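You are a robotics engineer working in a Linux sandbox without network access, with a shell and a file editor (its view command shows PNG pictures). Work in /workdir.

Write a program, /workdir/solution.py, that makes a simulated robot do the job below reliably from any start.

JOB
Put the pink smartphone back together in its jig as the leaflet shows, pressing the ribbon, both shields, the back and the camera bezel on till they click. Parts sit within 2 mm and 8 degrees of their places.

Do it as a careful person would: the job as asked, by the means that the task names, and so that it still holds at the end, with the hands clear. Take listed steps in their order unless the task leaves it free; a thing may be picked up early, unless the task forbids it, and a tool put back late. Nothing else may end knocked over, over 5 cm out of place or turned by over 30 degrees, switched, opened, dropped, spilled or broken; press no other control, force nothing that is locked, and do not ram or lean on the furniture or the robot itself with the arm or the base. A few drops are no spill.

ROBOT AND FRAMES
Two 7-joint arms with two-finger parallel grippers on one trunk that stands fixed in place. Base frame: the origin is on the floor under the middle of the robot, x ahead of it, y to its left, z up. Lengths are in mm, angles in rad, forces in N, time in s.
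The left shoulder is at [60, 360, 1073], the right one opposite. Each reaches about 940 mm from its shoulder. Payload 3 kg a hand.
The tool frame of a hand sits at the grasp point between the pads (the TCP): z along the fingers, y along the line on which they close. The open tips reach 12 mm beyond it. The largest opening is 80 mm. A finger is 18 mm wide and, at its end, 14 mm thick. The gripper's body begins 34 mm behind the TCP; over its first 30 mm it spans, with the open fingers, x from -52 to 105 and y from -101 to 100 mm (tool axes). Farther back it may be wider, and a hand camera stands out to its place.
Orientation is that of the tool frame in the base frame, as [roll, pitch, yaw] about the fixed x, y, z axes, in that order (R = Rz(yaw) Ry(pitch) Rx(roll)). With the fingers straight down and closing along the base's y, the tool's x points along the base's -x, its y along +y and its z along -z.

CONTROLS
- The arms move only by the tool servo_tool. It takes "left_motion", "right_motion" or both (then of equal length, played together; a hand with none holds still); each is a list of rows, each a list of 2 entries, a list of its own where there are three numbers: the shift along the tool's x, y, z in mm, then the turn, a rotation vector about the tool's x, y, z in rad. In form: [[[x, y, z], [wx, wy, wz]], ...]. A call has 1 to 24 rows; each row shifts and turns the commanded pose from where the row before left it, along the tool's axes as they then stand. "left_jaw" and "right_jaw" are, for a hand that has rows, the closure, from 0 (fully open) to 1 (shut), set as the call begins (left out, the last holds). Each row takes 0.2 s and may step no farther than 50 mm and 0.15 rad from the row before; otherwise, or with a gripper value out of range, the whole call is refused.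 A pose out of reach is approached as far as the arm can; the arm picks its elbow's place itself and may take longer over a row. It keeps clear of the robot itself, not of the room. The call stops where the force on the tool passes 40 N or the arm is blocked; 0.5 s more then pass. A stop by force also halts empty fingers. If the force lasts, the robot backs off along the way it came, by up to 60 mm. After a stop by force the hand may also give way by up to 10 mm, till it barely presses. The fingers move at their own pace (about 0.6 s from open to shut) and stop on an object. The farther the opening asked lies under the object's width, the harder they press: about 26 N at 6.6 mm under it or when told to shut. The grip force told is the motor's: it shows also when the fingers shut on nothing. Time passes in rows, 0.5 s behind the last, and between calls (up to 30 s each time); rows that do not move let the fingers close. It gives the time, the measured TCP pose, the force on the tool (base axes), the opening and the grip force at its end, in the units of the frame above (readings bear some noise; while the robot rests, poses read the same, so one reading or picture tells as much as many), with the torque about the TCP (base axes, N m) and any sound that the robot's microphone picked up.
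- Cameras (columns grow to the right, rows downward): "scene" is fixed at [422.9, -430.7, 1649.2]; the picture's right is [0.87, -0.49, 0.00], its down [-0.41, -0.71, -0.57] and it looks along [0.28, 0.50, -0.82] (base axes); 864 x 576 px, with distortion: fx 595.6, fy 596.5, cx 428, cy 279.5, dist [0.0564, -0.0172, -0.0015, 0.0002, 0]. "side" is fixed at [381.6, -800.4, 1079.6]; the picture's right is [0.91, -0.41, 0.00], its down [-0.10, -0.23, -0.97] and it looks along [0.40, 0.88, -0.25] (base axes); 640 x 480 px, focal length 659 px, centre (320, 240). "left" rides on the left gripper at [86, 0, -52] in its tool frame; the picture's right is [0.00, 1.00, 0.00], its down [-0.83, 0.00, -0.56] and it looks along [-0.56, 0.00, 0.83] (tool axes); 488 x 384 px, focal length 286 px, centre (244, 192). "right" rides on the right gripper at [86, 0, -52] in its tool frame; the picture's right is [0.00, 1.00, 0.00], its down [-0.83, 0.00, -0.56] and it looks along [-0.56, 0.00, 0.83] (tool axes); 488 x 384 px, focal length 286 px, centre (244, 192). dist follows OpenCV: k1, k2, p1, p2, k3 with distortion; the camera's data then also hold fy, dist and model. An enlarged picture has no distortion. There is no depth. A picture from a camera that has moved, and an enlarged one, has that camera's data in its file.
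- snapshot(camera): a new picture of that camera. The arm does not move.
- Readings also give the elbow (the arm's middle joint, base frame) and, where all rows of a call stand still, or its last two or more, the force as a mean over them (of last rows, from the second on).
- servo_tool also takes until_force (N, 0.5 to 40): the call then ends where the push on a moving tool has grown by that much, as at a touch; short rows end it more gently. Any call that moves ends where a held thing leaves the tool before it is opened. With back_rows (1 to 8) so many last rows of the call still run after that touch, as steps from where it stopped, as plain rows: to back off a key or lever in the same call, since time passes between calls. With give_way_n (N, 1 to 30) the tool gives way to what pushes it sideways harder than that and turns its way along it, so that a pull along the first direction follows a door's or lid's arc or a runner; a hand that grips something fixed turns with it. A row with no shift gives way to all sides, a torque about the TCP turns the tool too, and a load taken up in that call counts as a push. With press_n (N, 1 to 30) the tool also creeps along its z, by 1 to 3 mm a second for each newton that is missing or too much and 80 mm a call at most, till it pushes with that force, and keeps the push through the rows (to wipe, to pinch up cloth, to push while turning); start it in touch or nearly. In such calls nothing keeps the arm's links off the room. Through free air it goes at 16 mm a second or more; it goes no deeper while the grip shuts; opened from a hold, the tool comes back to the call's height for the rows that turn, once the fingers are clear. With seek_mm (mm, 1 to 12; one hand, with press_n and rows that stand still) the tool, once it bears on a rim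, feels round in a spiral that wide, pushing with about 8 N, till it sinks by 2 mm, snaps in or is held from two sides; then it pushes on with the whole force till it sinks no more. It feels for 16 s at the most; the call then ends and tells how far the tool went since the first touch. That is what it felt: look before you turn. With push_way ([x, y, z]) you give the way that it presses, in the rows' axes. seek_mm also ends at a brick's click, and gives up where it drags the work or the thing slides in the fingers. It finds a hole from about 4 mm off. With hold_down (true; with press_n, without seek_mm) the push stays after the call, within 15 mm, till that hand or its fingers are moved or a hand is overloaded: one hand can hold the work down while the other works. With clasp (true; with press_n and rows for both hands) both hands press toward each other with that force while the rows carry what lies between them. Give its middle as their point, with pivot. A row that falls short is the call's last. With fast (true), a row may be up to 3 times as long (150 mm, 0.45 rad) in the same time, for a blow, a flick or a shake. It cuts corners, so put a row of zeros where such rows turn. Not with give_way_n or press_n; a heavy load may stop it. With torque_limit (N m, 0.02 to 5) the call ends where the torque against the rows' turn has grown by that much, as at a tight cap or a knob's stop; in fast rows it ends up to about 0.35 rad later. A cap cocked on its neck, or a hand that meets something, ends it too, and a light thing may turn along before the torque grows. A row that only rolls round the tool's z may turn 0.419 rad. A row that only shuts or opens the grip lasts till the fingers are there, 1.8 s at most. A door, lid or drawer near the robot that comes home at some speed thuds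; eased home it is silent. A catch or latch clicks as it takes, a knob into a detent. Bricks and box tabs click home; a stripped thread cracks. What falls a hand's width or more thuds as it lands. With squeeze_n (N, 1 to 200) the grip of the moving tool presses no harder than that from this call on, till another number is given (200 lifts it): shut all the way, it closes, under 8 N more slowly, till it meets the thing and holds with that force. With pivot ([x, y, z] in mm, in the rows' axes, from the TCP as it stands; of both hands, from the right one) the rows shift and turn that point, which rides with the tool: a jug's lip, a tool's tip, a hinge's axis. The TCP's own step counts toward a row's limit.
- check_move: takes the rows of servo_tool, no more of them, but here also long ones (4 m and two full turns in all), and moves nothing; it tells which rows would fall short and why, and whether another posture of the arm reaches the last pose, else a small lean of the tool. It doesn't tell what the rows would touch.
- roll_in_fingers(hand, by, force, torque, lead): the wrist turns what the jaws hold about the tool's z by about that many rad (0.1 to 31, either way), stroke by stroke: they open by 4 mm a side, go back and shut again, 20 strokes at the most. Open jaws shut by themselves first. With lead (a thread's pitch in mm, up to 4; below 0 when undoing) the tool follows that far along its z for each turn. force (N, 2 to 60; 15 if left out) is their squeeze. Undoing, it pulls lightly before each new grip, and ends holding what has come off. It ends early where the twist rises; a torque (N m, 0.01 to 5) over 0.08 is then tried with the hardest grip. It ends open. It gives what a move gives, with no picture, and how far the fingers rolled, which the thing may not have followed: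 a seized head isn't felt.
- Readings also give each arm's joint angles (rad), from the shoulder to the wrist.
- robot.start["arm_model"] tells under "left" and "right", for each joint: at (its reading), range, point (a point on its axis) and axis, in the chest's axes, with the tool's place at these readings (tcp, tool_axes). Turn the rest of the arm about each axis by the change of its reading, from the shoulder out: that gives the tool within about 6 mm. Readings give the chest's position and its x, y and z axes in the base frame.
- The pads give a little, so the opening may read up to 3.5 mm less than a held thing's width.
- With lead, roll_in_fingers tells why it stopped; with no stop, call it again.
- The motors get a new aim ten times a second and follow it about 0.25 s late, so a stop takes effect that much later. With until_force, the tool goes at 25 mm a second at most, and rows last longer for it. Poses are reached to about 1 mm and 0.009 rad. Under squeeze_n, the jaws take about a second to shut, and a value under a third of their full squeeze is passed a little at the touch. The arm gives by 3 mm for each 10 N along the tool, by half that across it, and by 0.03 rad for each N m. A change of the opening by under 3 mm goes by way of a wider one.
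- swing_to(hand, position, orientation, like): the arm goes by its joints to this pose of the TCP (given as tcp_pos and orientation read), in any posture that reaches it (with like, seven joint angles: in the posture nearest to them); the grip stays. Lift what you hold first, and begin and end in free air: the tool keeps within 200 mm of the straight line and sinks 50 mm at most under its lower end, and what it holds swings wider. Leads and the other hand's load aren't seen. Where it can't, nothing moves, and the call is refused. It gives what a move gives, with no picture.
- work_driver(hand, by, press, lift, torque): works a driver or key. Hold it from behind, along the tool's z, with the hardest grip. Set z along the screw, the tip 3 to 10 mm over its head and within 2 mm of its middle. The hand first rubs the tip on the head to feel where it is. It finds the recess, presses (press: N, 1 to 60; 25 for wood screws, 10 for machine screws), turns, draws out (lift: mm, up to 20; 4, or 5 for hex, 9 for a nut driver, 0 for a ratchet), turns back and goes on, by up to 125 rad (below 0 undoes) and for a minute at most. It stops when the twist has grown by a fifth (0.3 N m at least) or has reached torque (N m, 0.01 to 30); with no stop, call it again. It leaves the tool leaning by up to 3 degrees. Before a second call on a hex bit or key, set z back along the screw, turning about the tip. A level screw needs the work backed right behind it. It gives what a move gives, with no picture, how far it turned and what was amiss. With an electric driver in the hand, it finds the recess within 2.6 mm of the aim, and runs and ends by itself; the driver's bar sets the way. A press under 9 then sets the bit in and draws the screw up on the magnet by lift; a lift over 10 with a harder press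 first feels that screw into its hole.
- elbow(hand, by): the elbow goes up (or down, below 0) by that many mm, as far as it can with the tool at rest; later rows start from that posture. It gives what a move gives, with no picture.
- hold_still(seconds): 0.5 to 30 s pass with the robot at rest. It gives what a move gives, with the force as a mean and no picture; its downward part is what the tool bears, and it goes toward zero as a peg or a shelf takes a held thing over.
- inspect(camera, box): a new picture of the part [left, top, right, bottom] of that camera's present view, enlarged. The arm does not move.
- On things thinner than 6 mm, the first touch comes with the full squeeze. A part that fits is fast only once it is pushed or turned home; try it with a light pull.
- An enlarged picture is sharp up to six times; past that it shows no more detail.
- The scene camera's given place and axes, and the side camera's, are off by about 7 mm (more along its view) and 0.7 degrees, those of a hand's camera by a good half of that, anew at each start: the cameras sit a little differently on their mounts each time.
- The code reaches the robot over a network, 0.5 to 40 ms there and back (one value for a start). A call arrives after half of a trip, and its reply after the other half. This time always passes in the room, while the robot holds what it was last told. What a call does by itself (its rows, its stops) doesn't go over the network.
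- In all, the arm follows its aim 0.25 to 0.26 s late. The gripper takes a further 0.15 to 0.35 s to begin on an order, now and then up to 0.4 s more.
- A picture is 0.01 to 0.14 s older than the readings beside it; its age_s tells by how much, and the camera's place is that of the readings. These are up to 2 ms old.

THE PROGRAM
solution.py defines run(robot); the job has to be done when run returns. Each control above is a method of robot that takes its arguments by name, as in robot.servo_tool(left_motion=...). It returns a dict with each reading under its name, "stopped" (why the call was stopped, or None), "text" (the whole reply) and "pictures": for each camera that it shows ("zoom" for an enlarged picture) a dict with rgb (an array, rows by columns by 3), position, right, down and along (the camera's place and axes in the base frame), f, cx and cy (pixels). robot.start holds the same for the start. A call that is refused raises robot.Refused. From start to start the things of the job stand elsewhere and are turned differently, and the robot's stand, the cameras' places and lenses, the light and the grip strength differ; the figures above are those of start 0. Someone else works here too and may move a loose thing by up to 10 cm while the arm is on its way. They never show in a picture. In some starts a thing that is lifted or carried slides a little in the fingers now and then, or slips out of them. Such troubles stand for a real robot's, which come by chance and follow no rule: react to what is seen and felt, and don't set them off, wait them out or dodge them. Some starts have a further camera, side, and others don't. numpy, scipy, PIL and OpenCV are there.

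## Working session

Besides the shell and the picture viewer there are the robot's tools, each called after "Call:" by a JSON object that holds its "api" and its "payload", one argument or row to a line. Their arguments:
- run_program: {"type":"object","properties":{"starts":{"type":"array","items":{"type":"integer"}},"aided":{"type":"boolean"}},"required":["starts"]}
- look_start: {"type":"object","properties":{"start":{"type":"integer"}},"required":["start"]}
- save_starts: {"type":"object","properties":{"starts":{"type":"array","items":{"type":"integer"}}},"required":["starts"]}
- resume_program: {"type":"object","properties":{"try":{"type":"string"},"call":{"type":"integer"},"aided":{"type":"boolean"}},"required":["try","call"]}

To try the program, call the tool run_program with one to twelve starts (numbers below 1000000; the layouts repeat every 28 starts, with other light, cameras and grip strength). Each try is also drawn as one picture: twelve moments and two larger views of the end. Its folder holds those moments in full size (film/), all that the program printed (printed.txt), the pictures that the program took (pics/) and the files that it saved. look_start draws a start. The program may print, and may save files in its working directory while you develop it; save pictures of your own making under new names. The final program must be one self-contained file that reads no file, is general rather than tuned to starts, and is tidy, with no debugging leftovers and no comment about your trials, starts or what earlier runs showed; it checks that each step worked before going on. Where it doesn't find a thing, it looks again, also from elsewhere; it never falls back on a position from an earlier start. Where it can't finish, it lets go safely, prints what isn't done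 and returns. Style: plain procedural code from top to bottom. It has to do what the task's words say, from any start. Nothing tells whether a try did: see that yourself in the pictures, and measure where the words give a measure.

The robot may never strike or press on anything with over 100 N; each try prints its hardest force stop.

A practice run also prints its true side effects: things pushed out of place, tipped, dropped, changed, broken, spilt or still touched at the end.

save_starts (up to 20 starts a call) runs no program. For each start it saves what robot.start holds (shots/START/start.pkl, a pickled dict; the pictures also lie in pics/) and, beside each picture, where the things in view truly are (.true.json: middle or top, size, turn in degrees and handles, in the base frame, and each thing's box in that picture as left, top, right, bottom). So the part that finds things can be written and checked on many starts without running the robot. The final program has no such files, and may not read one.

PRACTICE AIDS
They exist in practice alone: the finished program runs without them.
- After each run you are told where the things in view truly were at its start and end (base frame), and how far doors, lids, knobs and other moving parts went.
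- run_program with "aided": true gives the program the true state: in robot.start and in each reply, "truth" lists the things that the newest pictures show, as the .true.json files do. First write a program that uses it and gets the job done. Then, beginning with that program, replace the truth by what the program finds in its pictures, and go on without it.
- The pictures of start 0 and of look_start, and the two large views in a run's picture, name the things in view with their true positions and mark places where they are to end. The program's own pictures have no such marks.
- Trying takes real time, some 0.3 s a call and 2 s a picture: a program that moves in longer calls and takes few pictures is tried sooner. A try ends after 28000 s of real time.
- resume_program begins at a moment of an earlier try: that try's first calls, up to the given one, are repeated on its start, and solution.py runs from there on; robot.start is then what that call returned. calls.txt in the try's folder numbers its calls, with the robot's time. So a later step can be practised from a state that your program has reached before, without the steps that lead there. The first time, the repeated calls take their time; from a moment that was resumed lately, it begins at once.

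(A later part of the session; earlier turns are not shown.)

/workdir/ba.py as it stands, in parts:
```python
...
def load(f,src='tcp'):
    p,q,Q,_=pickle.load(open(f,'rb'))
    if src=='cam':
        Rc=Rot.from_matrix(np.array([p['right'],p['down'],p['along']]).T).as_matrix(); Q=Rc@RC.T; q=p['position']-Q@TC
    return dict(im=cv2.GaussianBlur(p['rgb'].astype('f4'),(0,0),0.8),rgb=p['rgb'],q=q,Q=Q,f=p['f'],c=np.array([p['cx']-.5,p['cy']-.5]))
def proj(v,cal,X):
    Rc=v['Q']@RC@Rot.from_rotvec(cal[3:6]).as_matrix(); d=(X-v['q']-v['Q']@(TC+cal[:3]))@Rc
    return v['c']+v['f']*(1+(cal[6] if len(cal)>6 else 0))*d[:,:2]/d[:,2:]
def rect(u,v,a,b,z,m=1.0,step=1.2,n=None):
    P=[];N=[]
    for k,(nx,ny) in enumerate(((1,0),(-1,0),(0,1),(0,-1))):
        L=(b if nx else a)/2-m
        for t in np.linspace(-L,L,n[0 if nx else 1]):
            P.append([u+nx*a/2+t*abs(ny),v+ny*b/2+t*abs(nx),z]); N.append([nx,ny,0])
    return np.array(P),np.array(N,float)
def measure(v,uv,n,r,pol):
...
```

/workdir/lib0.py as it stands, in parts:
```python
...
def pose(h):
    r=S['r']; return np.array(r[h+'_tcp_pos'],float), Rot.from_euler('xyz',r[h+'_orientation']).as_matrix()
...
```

```bash
cd /workdir; cat solution.py | sed -n '/^def run/,$p'; cat mont.py; cat runs/012_start1/printed.txt | head -60; ls runs/005_start0
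```

```text
def run(robot):
    S['r']=robot.start
    C=np.array([765,-20,759.])
    T={t['name']:t for t in robot.start['truth']}
    go(robot,'left',[500,400,1000],down(0)); go(robot,'right',[500,-400,1000],down(0))
    P={'left':{'logic':('blue logic board',48),'sock':('green socket board',32),'spk':('loudspeaker module',25),'sil':('large silver camera',25),'gold':('gold wide camera',25),'blk':('small black camera',25),'ear':('red earpiece',25),'coin':('coin motor',25),'bez':('camera bezel',38)},
       'right':{'bat':('silver flat battery',85),'rib':('orange ribbon strip',95),'up':('steel upper shield',62),'lo':('black lower shield',60),'back':('pink back shell',160)}}
    for h in ('left','right'):
        s=1 if h=='left' else -1
        go(robot,h,[600,s*250,950],down(0)); flip(robot,h)
        k=0
        for yaw,th,dx in ((0,0.6,0),(0,0.15,-20),(0.7,0.25,0),(-0.7,0.25,0),(s*1.3,0.1,-20),(0,0.4,10),(0,0.8,0),(0.35,0.4,0),(-0.35,0.4,0)):
            view(robot,h,C+[dx,0,0],yaw,th,150)
            for x in (-45,45):
                look(robot,h,C+[x,0,0],60,f'c{h[0]}{k:02d}'); k+=1
        go(robot,h,[640,s*20,850],tilted(h,0,0.3))
        for j,jaw in enumerate((0,0.4,0.8)):
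            r=go(robot,h,*pose(h),jaw=jaw); r=S['r']=robot.hold_still(seconds=1); q,Q=pose(h); w=r[h+'_grip_width']; print('w',w)
            for sg in ((-1,1) if j<2 else (0,)):
                look(robot,h,q+Q@[0,sg*(w/2+6),2],38,f'f{h[0]}{j}{sg+1}')
        go(robot,h,*pose(h),jaw=0)
        for n,(name,mm) in P[h].items():
            X=np.array(T[name]['centre'])+[0,0,1]
            for j,(yaw,th) in enumerate(((0,0.6),(0.75,0.1),(-0.75,0.1) if h=='right' else (1.9,-0.1),(0,0.1) if h=='right' else (-0.3,-0.2))):
                view(robot,h,X,yaw,th,max(140,mm*1.3))
                look(robot,h,X,mm,f'{n}{j}')
        go(robot,h,[500,s*400,950],tilted(h,0,0.3))
import cv2,numpy as np,sys,glob,os
# mont.py out cols files...
def M(fs,w,o,size=None):
    a=[cv2.imread(f) for f in fs]
    h,wd=a[0].shape[:2]
    if size: wd,h=size
    b=[]
    for f,i in zip(fs,a):
        i=cv2.resize(i,(wd,h),interpolation=cv2.INTER_AREA); cv2.putText(i,os.path.basename(f)[:-4],(4,14),0,0.5,(0,255,255),1); b.append(i)
    b+= [b[0]*0]*(-len(b)%w)
    cv2.imwrite('/workdir/v/'+o+'.png',np.vstack([np.hstack(b[i:i+w]) for i in range(0,len(b),w)]))
if __name__=='__main__':
    sz=os.environ.get('SZ')
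    M(sys.argv[3:],int(sys.argv[2]),sys.argv[1],tuple(map(int,sz.split('x'))) if sz else None)
move left [597.8 248.7 951.7] err [0.9 1.1 0. ] [0.002  0.0016 0.0016] None F [-0.2, 0.1, -0.1] w 79.8 8.6 []
move left [597.8 248.7 951.7] err [-1.2  0.  -0.6] [-0.0016 -0.     -0.0011] None F [-0.5, 0.5, -0.4] w 79.8 11.9 []
w 79.8
w 48.0
w 15.7
move right [ 599.6 -250.2  949.2] err [-0.6  0.3 -0.8] [-0.002   0.0016  0.0054] None F [0.2, -1.5, -0.5] w 80.0 160.8 []
move right [ 599.6 -250.2  949.2] err [-1.3 -0.4  0.4] [-0.0006  0.      0.0011] None F [0.1, -0.1, -0.7] w 80.0 164.2 []
w 80.0
w 48.0
w 15.9
calls.txt
film
film.png
pics
printed.txt
snap.png
solution.py
z00.png
z01.png
z02.png
z10.png
z11.png
z12.png
z20.png
z21.png
```

```bash
cd /workdir/runs/012_start1; SZ=366x288 python3 /workdir/mont.py a 4 logic[0-3].png sock[0-3].png spk[0-3].png sil[0-3].png; SZ=366x288 python3 /workdir/mont.py b 4 gold[0-3].png blk[0-3].png ear[0-3].png coin[0-3].png; SZ=366x288 python3 /workdir/mont.py c 4 bez[0-3].png bat[0-3].png rib[0-3].png up[0-3].png;  SZ=366x288 python3 /workdir/mont.py d 4 lo[0-3].png back[0-3].png fl*.png fr21.png cl00.png cl01.png; ls /workdir/start0/pics
```

```text
000_left.json
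000_left.png
000_right.json
000_right.png
000_scene.json
000_scene.png
000_side.json
000_side.png
```

View /workdir/v/a.png

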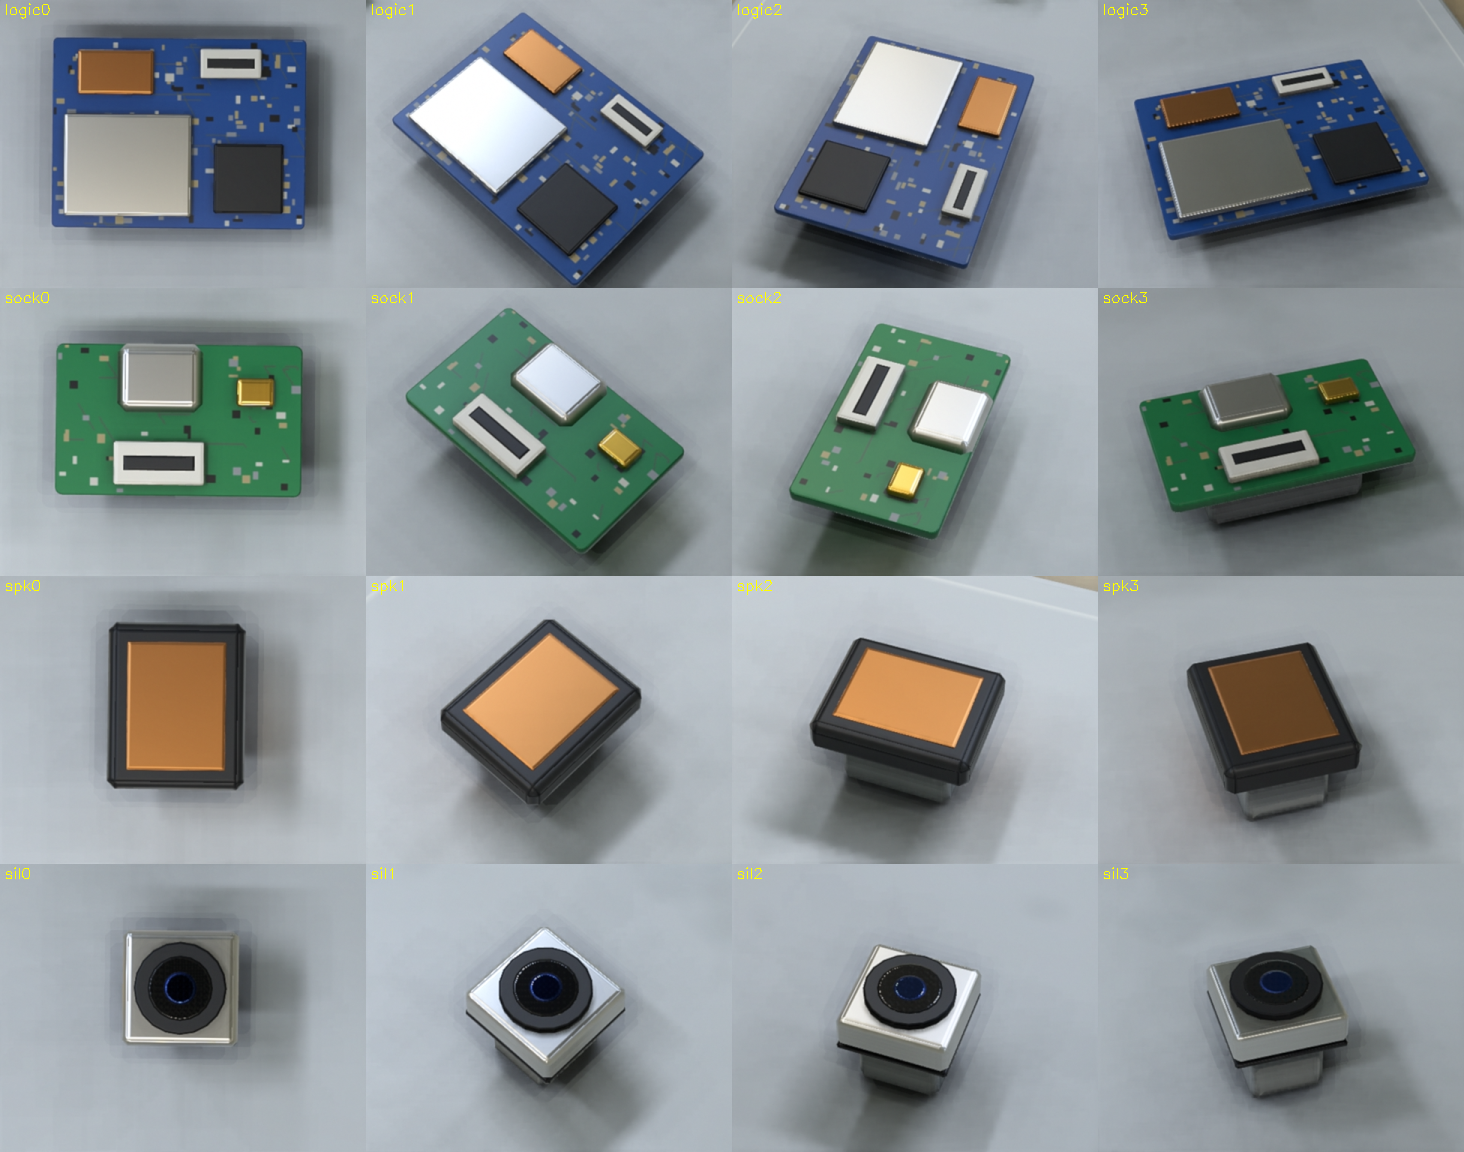

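View /workdir/v/b.png

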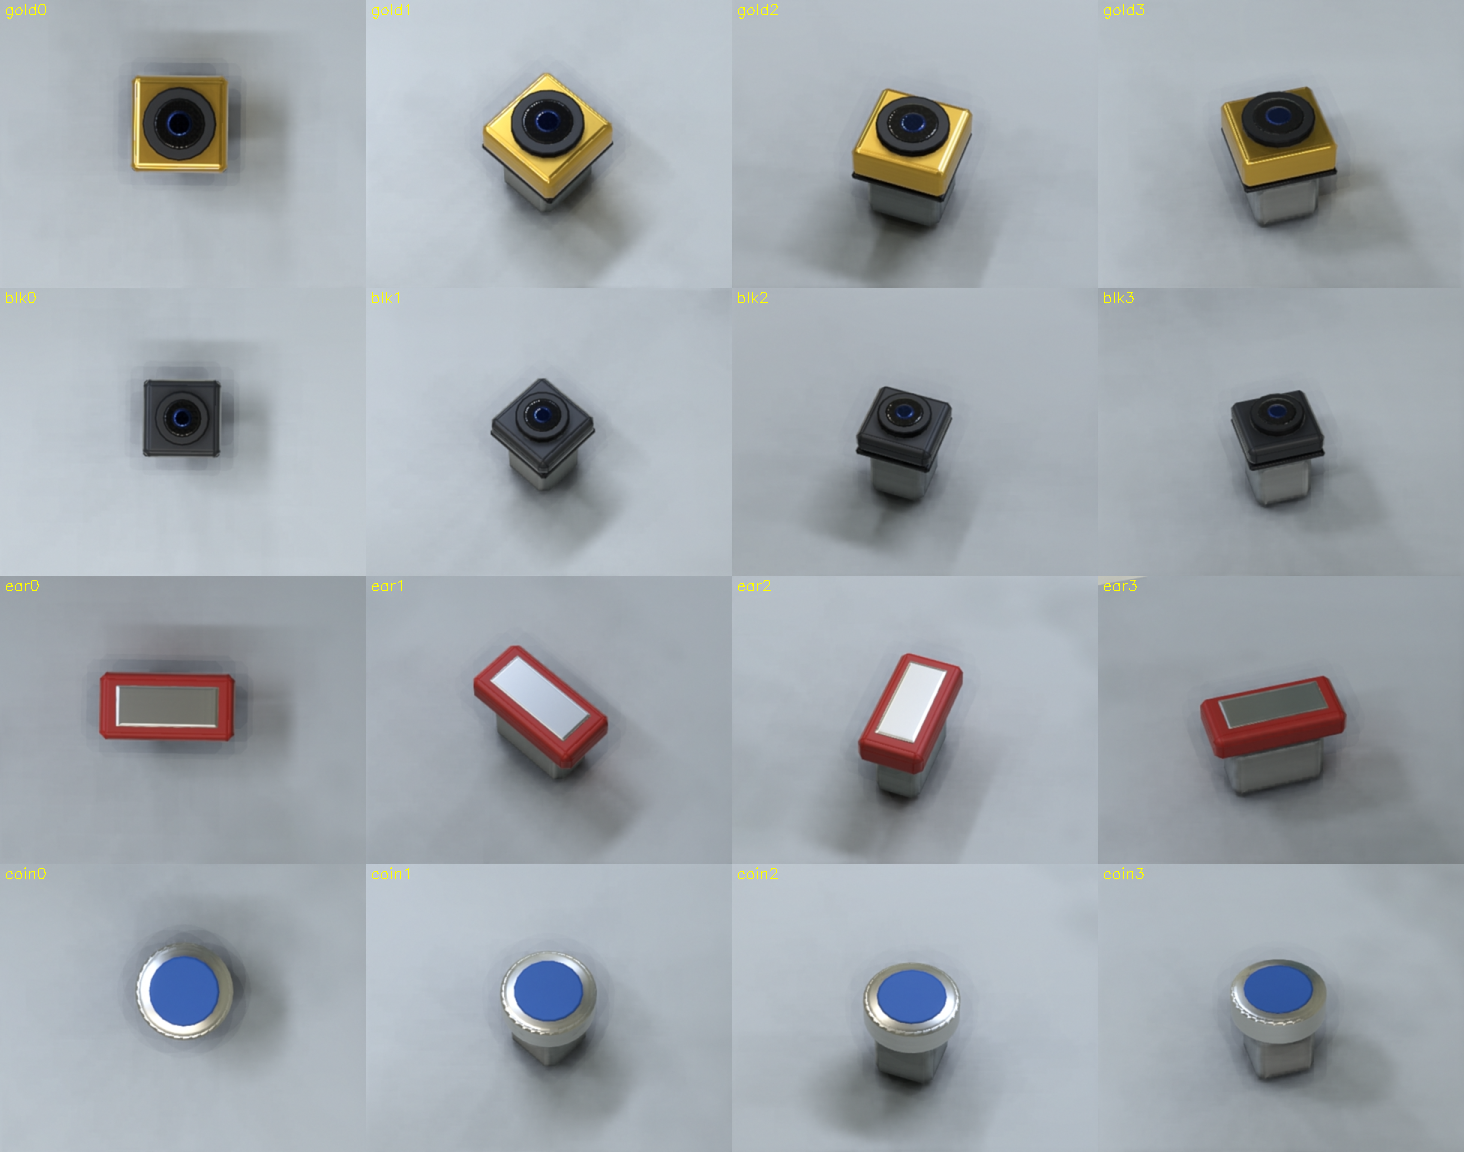

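View /workdir/v/c.png

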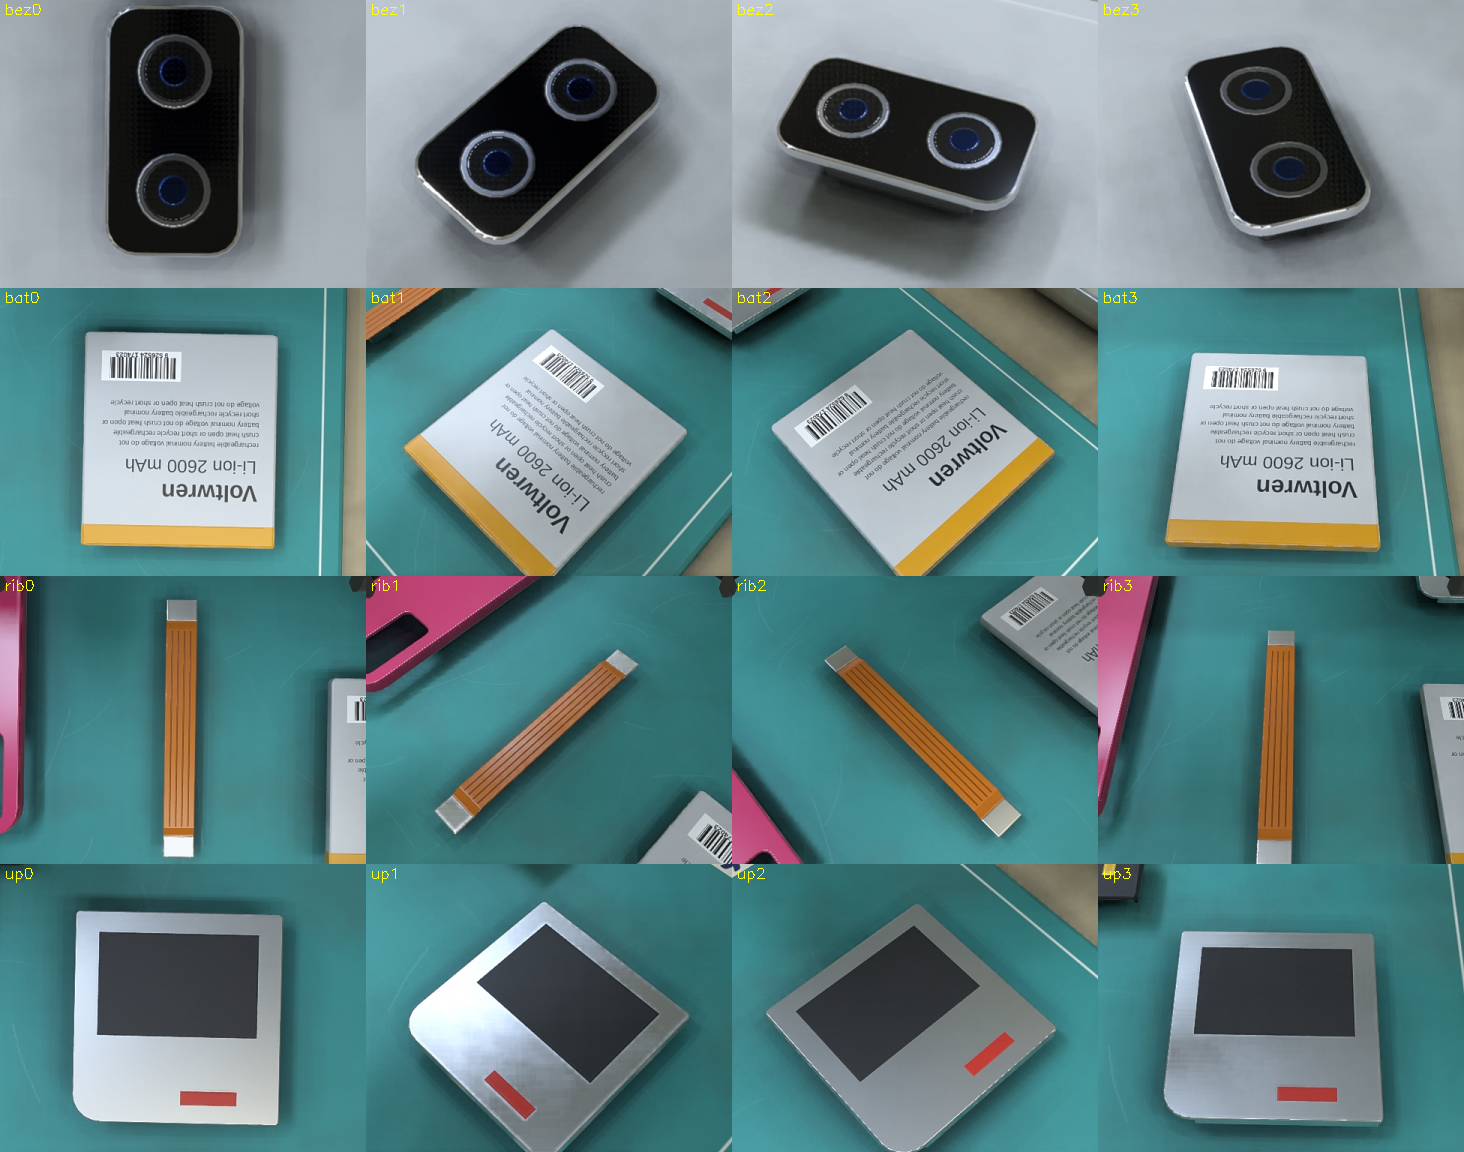

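View /workdir/v/d.png

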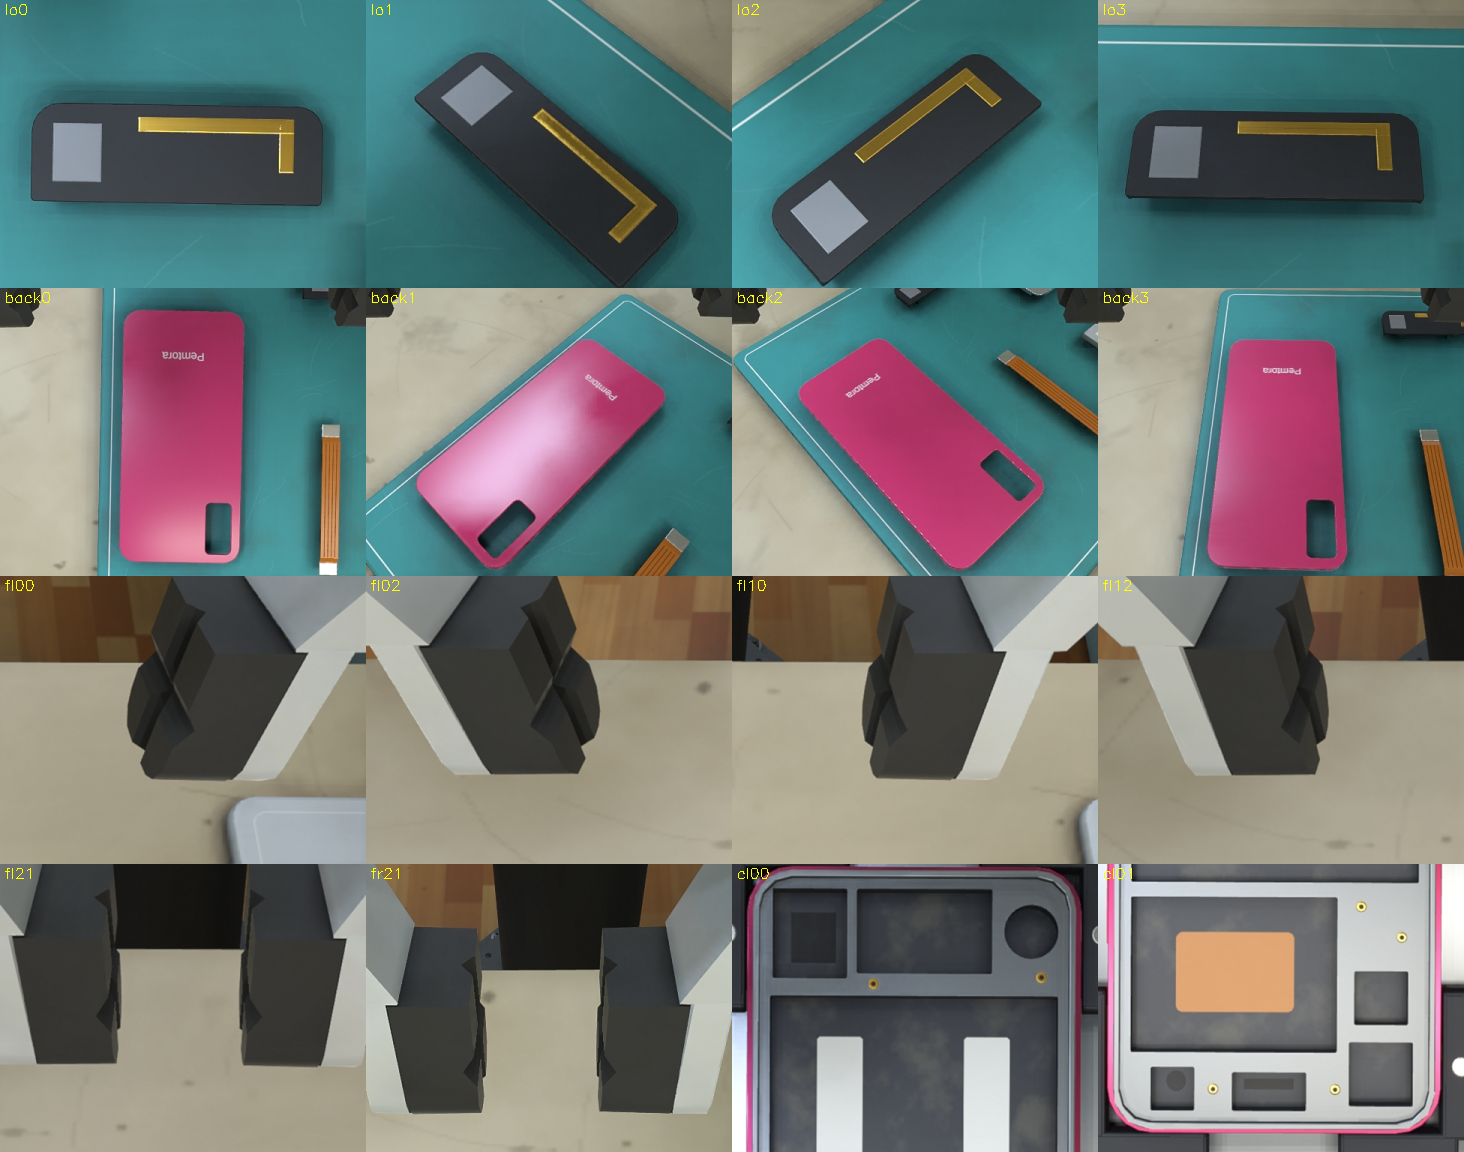

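View /workdir/start0/pics/000_scene.png

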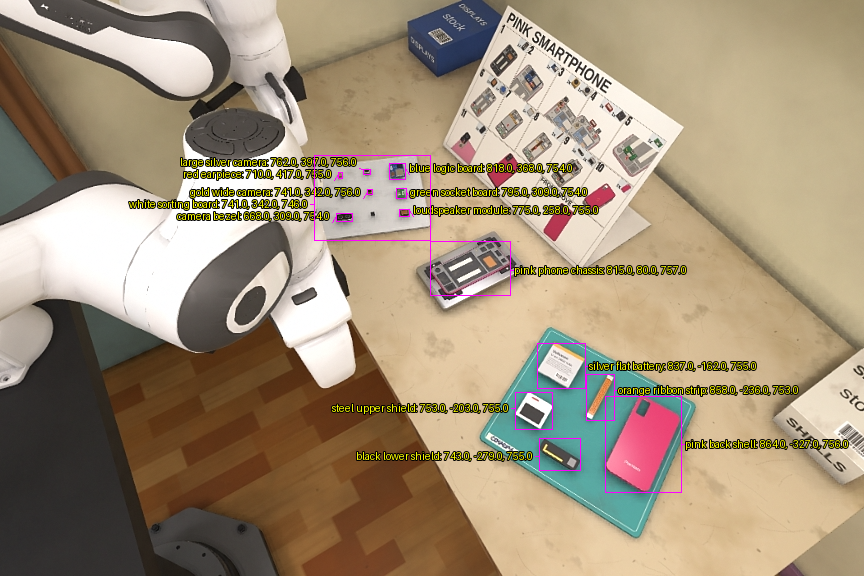

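```bash
cd /workdir; cat > cal12.py <<'EOF'
from ba import *
x8=np.load('cal8.npy'); G0=x8[8:].reshape(-1,5).copy()
names='sil gold ear blk logic bat sock spk pad s1 s2'.split()
ns=[(max(4,int(g[3]/2)),max(4,int(g[2]/2))) for g in G0]
def model(G):
    a=[rect(*g,m=1.5,n=n) for g,n in zip(G,ns)]
    return np.vstack([x[0] for x in a]),np.vstack([x[1] for x in a]),np.concatenate([np.full(len(x[0]),1 if k<8 else -1) for k,x in enumerate(a)])
def loadm(f):
    a=load(f,'tcp'); b=load(f,'cam')
    a['q']=(a['q']+b['q'])/2; a['Q']=a['Q']@Rot.from_rotvec(Rot.from_matrix(a['Q'].T@b['Q']).as_rotvec()/2).as_matrix()
    return a
def pv(v,cal,d,X):
    w=dict(v); w['q']=v['q']+d[:3]; w['Q']=Rot.from_rotvec(d[3:]/1000).as_matrix()@v['Q']; return proj(w,cal,X)
if __name__=='__main__':
    V=[loadm(f'runs/012_start1/c{h}{k:02d}.pkl') for h in 'lr' for k in range(18)]
    # x: calL(6) calR(6) pose(4) G(55) per-pose(18*6)
    x=np.r_[np.zeros(12),765,-20,759,0,G0.ravel(),np.zeros(108)]
    def W(x):
        P,N,pol=model(x[16:71].reshape(-1,5)); R=Rot.from_euler('z',x[15]).as_matrix(); return P@R.T+x[12:15],N@R.T,pol
    def pj(x,i,P): return pv(V[i],x[6*(i//18):6*(i//18)+6],x[71+6*(i//2):77+6*(i//2)],P)
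    for it,r in enumerate([45,35,25,15,8,5,4,3]):
        P,N,pol=W(x); M=[]
        for i,v in enumerate(V):
            uv=pj(x,i,P); t=pj(x,i,P+.1*np.cross([0,0,1],N))-uv; n=t[:,::-1]*[1,-1]; n/=np.linalg.norm(n,axis=1)[:,None]
            n*=np.sign(((pj(x,i,P+.1*N)-uv)*n).sum(1))[:,None]
            m,ok=measure(v,uv,n,r,pol); M.append((m[ok],n[ok],ok))
        free=np.arange(16) if it<5 else np.arange(len(x))
        def res(z,sep=False):
            y=x.copy(); y[free]=z
            P=W(y)[0]; o=[((pj(y,i,P[ok])-m)*n).sum(1) for i,(m,n,ok) in enumerate(M)]
            if sep: return o
            wt=np.ones((11,5))*.3; wt[:8,4]=100
            return np.concatenate(o+[((y[16:71]-G0.ravel())*wt.ravel()),y[71:]*np.tile([1/.1]*3+[1/.8]*3,18)*.15])
        sc=np.r_[[1,1,1,.01,.01,.01]*2,1,1,1,.01,np.ones(163)]
        x[free]=least_squares(res,x[free],loss='soft_l1',f_scale=r/8,x_scale=sc[free],max_nfev=8).x
        o=res(x[free],True); print(r,x[:3],x[3:6]*1000,x[6:9],x[9:12]*1000,x[12:16],np.median(np.abs(np.concatenate(o)))*1.48,flush=True)
    for n,g in zip(names,x[16:71].reshape(-1,5)): print(n,g)
    print(x[71:].reshape(-1,6))
    np.save('cal12.npy',x)
EOF
time python3 cal12.py
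```

```text
45 [-3.391 -1.846  7.419] [ 1.985  7.236 -5.482] [-5.077 -1.323 -1.119] [15.586  3.125 -0.474] [764.899 -20.212 758.396   0.001] 1.5750533993369504
35 [-4.343 -0.929  6.895] [ 7.826  1.388 -7.671] [-4.162 -1.309 -1.213] [ 9.377  3.259 -0.763] [764.788 -20.258 759.1     0.001] 1.0377217267478354
25 [-4.231 -0.942  7.037] [ 6.812  1.605 -8.233] [-3.763 -1.332 -1.   ] [ 6.476  3.499 -1.002] [764.794 -20.273 759.018   0.001] 0.9431179732225965
15 [-3.91  -0.983  7.233] [ 4.323  1.926 -8.393] [-3.354 -1.352 -0.78 ] [ 3.498  3.719 -1.289] [764.799 -20.293 758.95    0.002] 0.7768651654156763
8 [-3.347 -1.049  7.642] [-0.319  2.4   -7.921] [-2.597 -1.525 -0.385] [-2.041  4.891 -0.811] [764.803 -20.325 758.822   0.002] 0.584499330052435
5 [-3.292 -0.919  7.695] [-0.953  1.462 -8.108] [-2.548 -1.559 -0.375] [-2.481  5.172 -0.88 ] [764.788 -20.313 758.815   0.   ] 0.12428843241802073
4 [-3.393 -0.877  7.8  ] [-0.664  1.573 -7.372] [-2.666 -1.442 -0.273] [-2.03   4.592 -0.185] [764.799 -20.356 758.836  -0.   ] 0.10915749632379047
3 [-3.385 -0.873  7.789] [-0.667  1.546 -7.408] [-2.658 -1.44  -0.284] [-2.026  4.576 -0.216] [764.8   -20.358 758.839  -0.   ] 0.10893518729287381
sil [57.418 20.768 12.662 12.657 -0.   ]
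gold [42.369 20.767 10.653 10.652 -0.   ]
ear [60.93  -1.306  7.641 14.665  0.001]
blk [ 60.424 -20.365   8.644   8.632   0.001]
logic [37.847 -8.321 30.729 40.748  0.   ]
bat [-11.801  -0.296  62.81   56.794  -0.003]
sock [-55.935   1.705  16.67   26.697   0.001]
spk [-55.436 -20.86   17.67   14.661   0.001]
pad [37.84  -8.203 16.013 23.66  -1.963]
s1 [-11.73   14.31   47.775   9.145  -1.979]
s2 [-11.724 -15.055  47.761   9.137  -1.951]
[[-0.016 -0.144  0.035 -1.035 -0.306  0.285]
 [-0.083  0.021 -0.091  0.27  -0.754 -0.283]
 [ 0.07   0.039  0.032 -1.452  0.038  0.903]
 [-0.031  0.049 -0.028  0.275 -0.357  0.227]
 [ 0.072  0.035  0.061 -1.023  0.759  0.22 ]
 [-0.054 -0.019  0.003  0.192 -0.41  -0.808]
 [-0.044 -0.036 -0.099  0.048  0.335 -0.047]
 [ 0.124  0.13   0.052 -0.058  0.084 -0.242]
 [ 0.047  0.163  0.003  0.259 -1.037 -0.521]
 [-0.018  0.039  0.098  0.319 -0.387  0.244]
 [-0.214  0.071 -0.049 -1.733  0.008  1.412]
 [-0.063 -0.028  0.104 -0.554  0.703  0.051]
 [ 0.11  -0.155 -0.039 -0.406 -0.037 -0.173]
 [ 0.035  0.018 -0.066  0.197  0.005 -0.241]
 [ 0.019 -0.019 -0.107  0.4   -0.337  0.097]
 [-0.008  0.082  0.059  0.08  -0.095 -0.053]
 [-0.042 -0.154  0.017  0.857 -0.707  0.112]
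 [ 0.066 -0.116  0.01   0.709  0.811 -0.771]]
real	0m20.089s
user	0m19.339s
sys	0m0.544s
```

```bash
cd /workdir; cat > cal12b.py <<'EOF'
from cal12 import *
import sys
x=np.load('cal12.npy')
V=[loadm(f'runs/012_start1/c{h}{k:02d}.pkl') for h in 'lr' for k in range(18)]
print([v['f'] for v in V[:4]],V[0]['c'])
GN=np.array([[57,21,12.6,12.6,0],[42,21,10.6,10.6,0],[60.5,-1,7.6,14.6,0],[60,-20,8.6,8.6,0],[37.5,-8,30.6,40.6,0],[-12,0,62.6,56.6,0],[-56,2,16.6,26.6,0],[-55.5,-20.5,17.6,14.6,0],[37.5,-7.9,16,23.6,-2],[-12,14.6,47.6,9.1,-2],[-12,-14.6,47.6,9.1,-2]],float)
# y: calL calR pose4 perpose108 bias scale fscale extra15
def W(y):
    G=GN.copy(); G[:8,2:4]+=y[124]; G[8:]+=y[127:].reshape(3,5)
    P,N,pol=model(G); R=Rot.from_euler('z',y[15]).as_matrix(); return P@R.T*(1+y[125])+y[12:15],N@R.T,pol
def pj(x,i,P): return pv(V[i],np.r_[x[6*(i//18):6*(i//18)+6],x[126]],x[16+6*(i//2):22+6*(i//2)],P)
y0=np.r_[x[:12],765.05,-20.66,x[14:16],x[71:],0.05,0.003,0,np.zeros(15)]
P,N,pol=W(y0); M=[]
for i,v in enumerate(V):
    uv=pj(y0,i,P); t=pj(y0,i,P+.1*np.cross([0,0,1],N))-uv; n=t[:,::-1]*[1,-1]; n/=np.linalg.norm(n,axis=1)[:,None]
    n*=np.sign(((pj(y0,i,P+.1*N)-uv)*n).sum(1))[:,None]
    m,ok=measure(v,uv,n,4,pol); M.append((m[ok],n[ok],ok))
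for ws,wf in ((0,1e5),(1e5,1e5),(1e5,0),(0,0)):
    def res(y,sep=False):
        P=W(y)[0]; o=[((pj(y,i,P[ok])-m)*n).sum(1) for i,(m,n,ok) in enumerate(M)]
        if sep: return o
        return np.concatenate(o+[y[16:124]*np.tile([1/.1]*3+[1/.8]*3,18)*.15,[y[125]*ws,y[126]*wf]])
    sc=np.r_[[1,1,1,.01,.01,.01]*2,1,1,1,.01,np.ones(109),.01,.01,np.ones(15)]
    y=y0.copy()
    if ws: y[125]=0
    s=least_squares(res,y,loss='soft_l1',f_scale=.4,x_scale=sc,max_nfev=10); y=s.x
    o=res(y,True); print(y[:3],y[3:6]*1000,y[6:9],y[9:12]*1000,y[12:16],y[124],y[125:127]*1000,np.median(np.abs(np.concatenate(o)))*1.48,s.cost,y[16:124].reshape(-1,6).std(0),flush=True)
    if ws and wf: np.save('cal12n.npy',y); print(GN[8:]+y[127:].reshape(3,5))
EOF
time python3 cal12b.py
```

```text
[962.5, 962.5, 1026.3, 779.6] [251.9 -91.2]
[-3.519 -0.884  8.006] [-0.9    1.636 -7.664] [-2.793 -1.467 -0.054] [-2.249  4.744 -0.466] [765.012 -20.652 758.855  -0.   ] 0.019750375631206952 [ 1.243 -0.   ] 0.11510257803119106 48.96433736256354 [0.076 0.092 0.065 0.691 0.51  0.503]
[-3.534 -0.866  7.942] [-0.825  1.548 -7.412] [-2.81 -1.44 -0.11] [-2.167  4.572 -0.232] [765.024 -20.655 759.098  -0.   ] 0.018672466810529968 [-0.017 -0.196] 0.11646019591919793 59.81618025400357 [0.088 0.092 0.062 0.712 0.499 0.517]
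[[ 37.491  -7.883  15.97   23.593  -1.995]
 [-11.946  14.565  47.62    9.119  -2.006]
 [-11.94  -14.717  47.613   9.112  -1.98 ]]
[-3.436 -0.868  7.866] [-0.968  1.572 -7.414] [-2.707 -1.443 -0.199] [-2.268  4.592 -0.227] [765.021 -20.656 758.962  -0.   ] 0.02155893322354785 [-0.517  2.071] 0.11872489813404165 72.90573891371035 [0.08  0.091 0.065 0.712 0.499 0.517]
[-3.579 -0.885  8.087] [-0.788  1.635 -7.676] [-2.857 -1.467  0.029] [-2.141  4.743 -0.478] [765.017 -20.651 758.822  -0.   ] 0.02011019753482723 [ 1.596 -0.886] 0.11513572041519964 48.85418659571493 [0.076 0.092 0.063 0.685 0.535 0.505]
real	0m24.103s
user	0m25.863s
sys	0m0.420s
```

```bash
cd /workdir; cat > pm.py <<'EOF'
from cal12 import *
y=np.load('cal12n.npy'); CAL={'l':y[:6],'r':y[6:12]}
PARTS={'logic':('l',756,283,-90,754.5,22),'sock':('l',755,219,-90,754.5,15),'spk':('l',755,165,-90,757,11),'sil':('l',694,289,-90,757,9),'gold':('l',694,231,-90,757,9),'blk':('l',693,173,-90,757,9),'ear':('l',638,290,-90,756,9),'coin':('l',638,231,-90,756,9),'bez':('l',637,174,-90,756,18),
'bat':('r',811,-158,-91,757,36),'rib':('r',795,-234,-91,754,46),'up':('r',717,-156,-91,756,26),'lo':('r',674,-219,-91,756,33),'back':('r',760,-317,-91,758,72)}
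def ortho(v,cal,c,yaw,z,half,n=600):
    g=(np.arange(n)+.5)/n*2*half-half
    U,Vv=np.meshgrid(-g,-g,indexing='ij')  # up = +u, left = +v
    R=Rot.from_euler('z',yaw).as_matrix()
    P=np.stack([U,Vv,0*U],-1).reshape(-1,3)@R.T+[c[0],c[1],z]
    uv=proj(v,cal,P).reshape(n,n,2).astype('f4')
    return cv2.remap(v['rgb'],uv[...,0],uv[...,1],cv2.INTER_CUBIC)
def grid(im,half,step):
    n=im.shape[0]
    for t in np.arange(-(half//step)*step,half,step):
        k=int(round((half-t)/2/half*n))
        for a in np.arange(-(half//step)*step,half,step):
            j=int(round((half-a)/2/half*n)); cv2.circle(im,(k,j),1,(255,0,255),-1)
        cv2.putText(im,'%g'%t,(k-6,10),0,.38,(255,255,0),1); cv2.putText(im,'%g'%t,(0,k+4),0,.38,(255,255,0),1)
    return im
if __name__=='__main__':
    out=[]
    for n,(h,x,yy,yaw,z,half) in PARTS.items():
        v=loadm(f'runs/012_start1/{n}0.pkl')
        out.append(grid(ortho(v,CAL[h],(x,yy),np.radians(yaw+90),z,half,500),half,2 if half<16 else 5 if half<50 else 10)[...,::-1])
    out.append(out[0]*0)
    cv2.imwrite('v/a.png',np.vstack([np.hstack(out[i:i+3]) for i in (0,3,6)]))
    cv2.imwrite('v/b.png',np.vstack([np.hstack(out[i:i+3]) for i in (9,12)]))
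EOF
python3 pm.py
```

```text
(no output)
```

View /workdir/v/a.png

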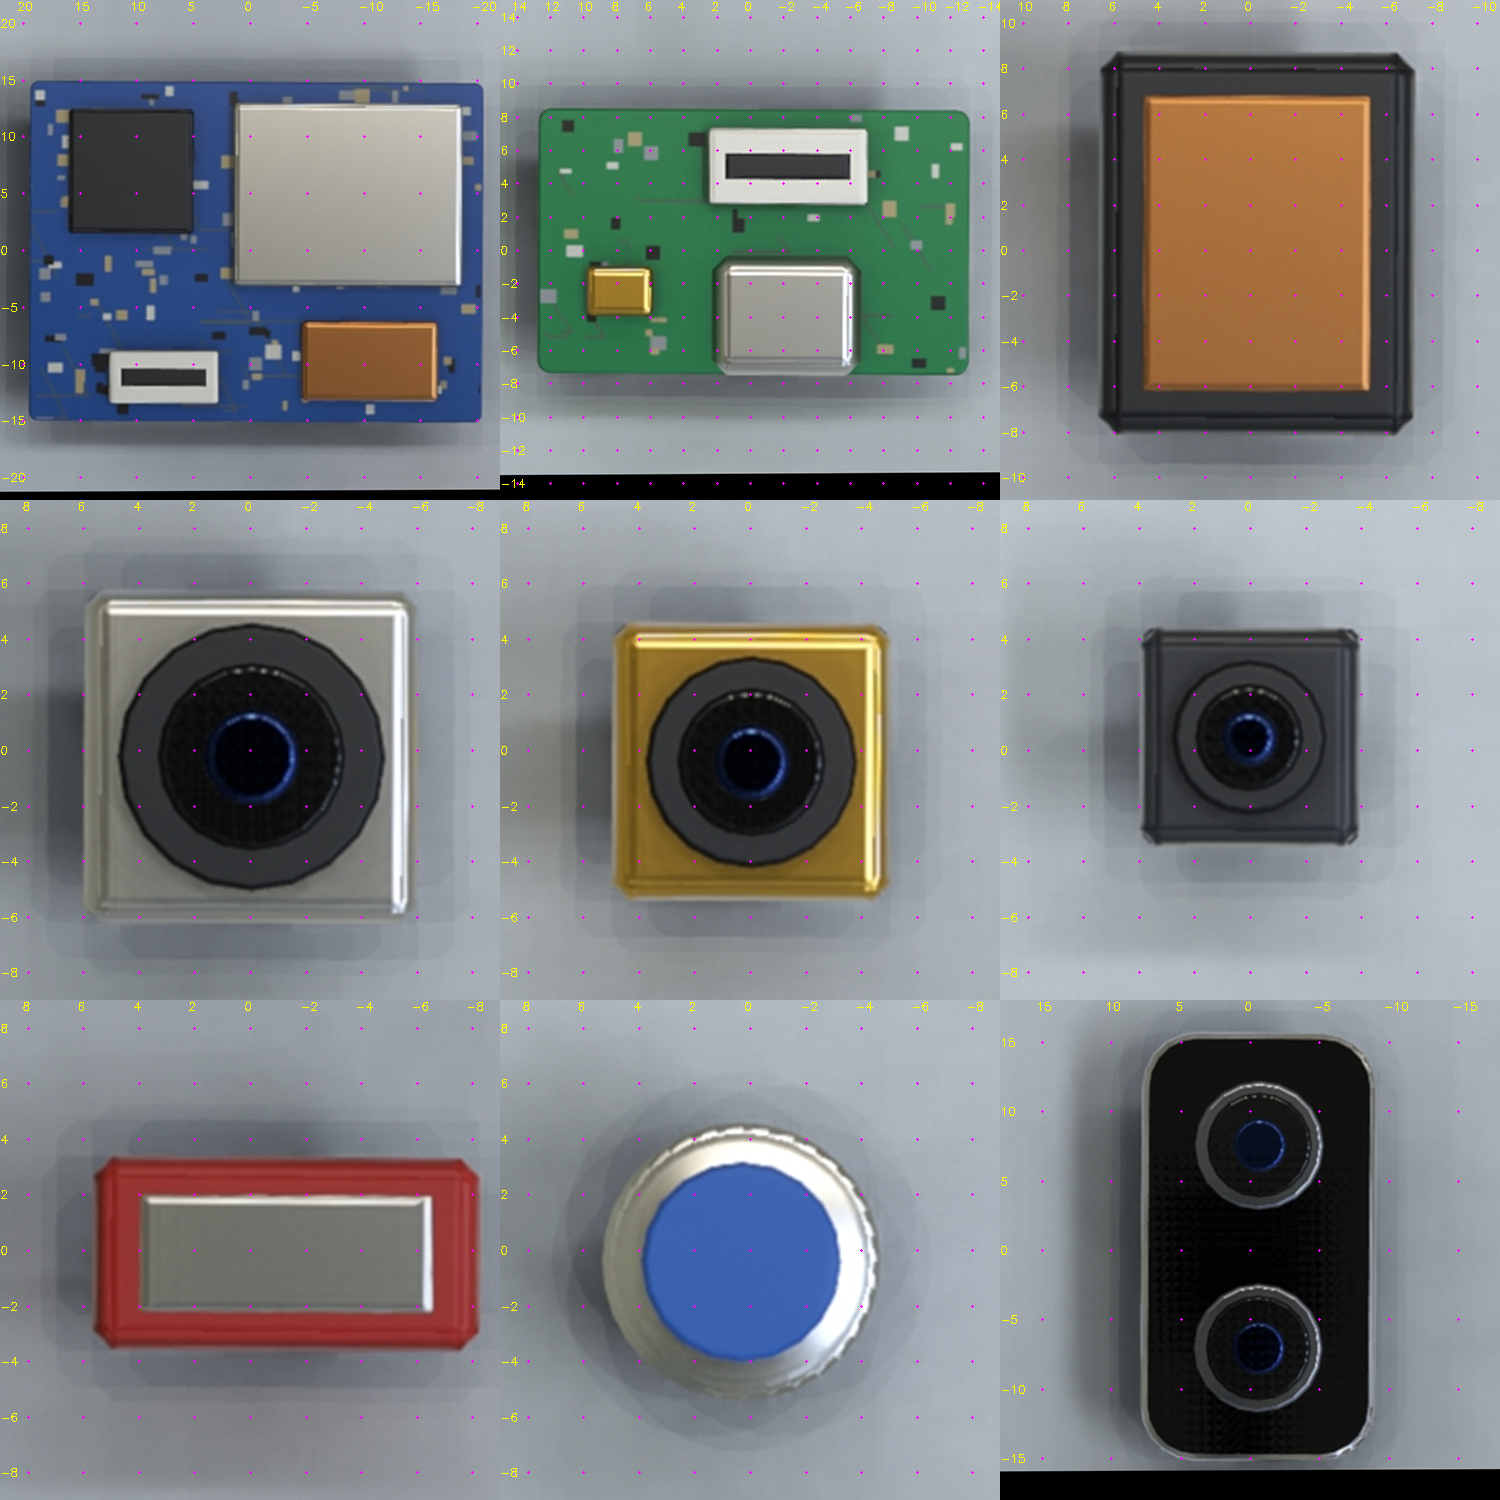

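View /workdir/v/b.png

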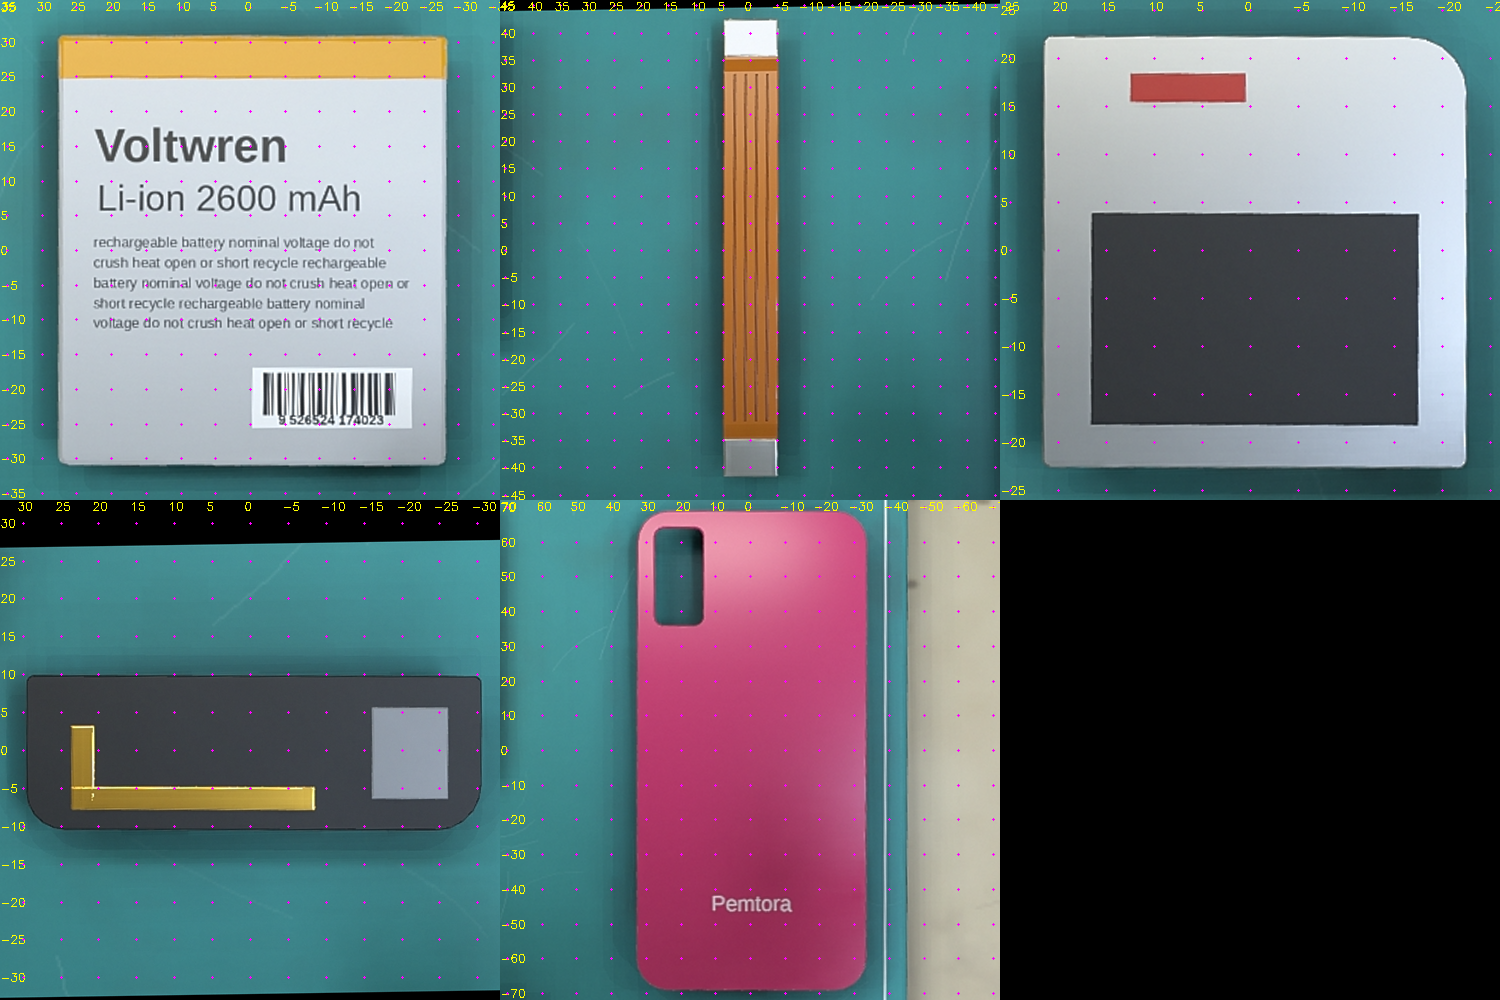

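```bash
cd /workdir; ls runs/006_start0 runs/007_start0 | tr '\n' ' '; cd runs/005_start0; SZ=732x576 python3 /workdir/mont.py a 2 z10.png z11.png z12.png z20.png; cd ../012_start1; python3 /workdir/mont.py b 3 cl02.png cl03.png cl04.png cl05.png cl08.png cl09.png
```

```text
runs/006_start0: back.pkl back.png back_s.pkl back_s.png bat.pkl bat.png bat_s.pkl bat_s.png bez.pkl bez.png bez_s.pkl bez_s.png blk.pkl blk.png blk_s.pkl blk_s.png calls.txt ch.pkl ch.png ch0.pkl ch0.png ch1.pkl ch1.png ch2.pkl ch2.png coin.pkl coin.png coin_s.pkl coin_s.png ear.pkl ear.png ear_s.pkl ear_s.png film film.png gold.pkl gold.png gold_s.pkl gold_s.png lo.pkl lo.png lo_s.pkl lo_s.png logic.pkl logic.png logic_s.pkl logic_s.png pics printed.txt rib.pkl rib.png rib_s.pkl rib_s.png sil.pkl sil.png sil_s.pkl sil_s.png sock.pkl sock.png sock_s.pkl sock_s.png solution.py spk.pkl spk.png spk_s.pkl spk_s.png up.pkl up.png up_s.pkl up_s.png  runs/007_start0: calls.txt f0.pkl f0.png f1.pkl f1.png f2.pkl f2.png f3.pkl f3.png f4.pkl f4.png f5.pkl f5.png f6.pkl f6.png f7.pkl f7.png film film.png g0.pkl g0.png g1.pkl g1.png g2.pkl g2.png pics printed.txt solution.py 
```

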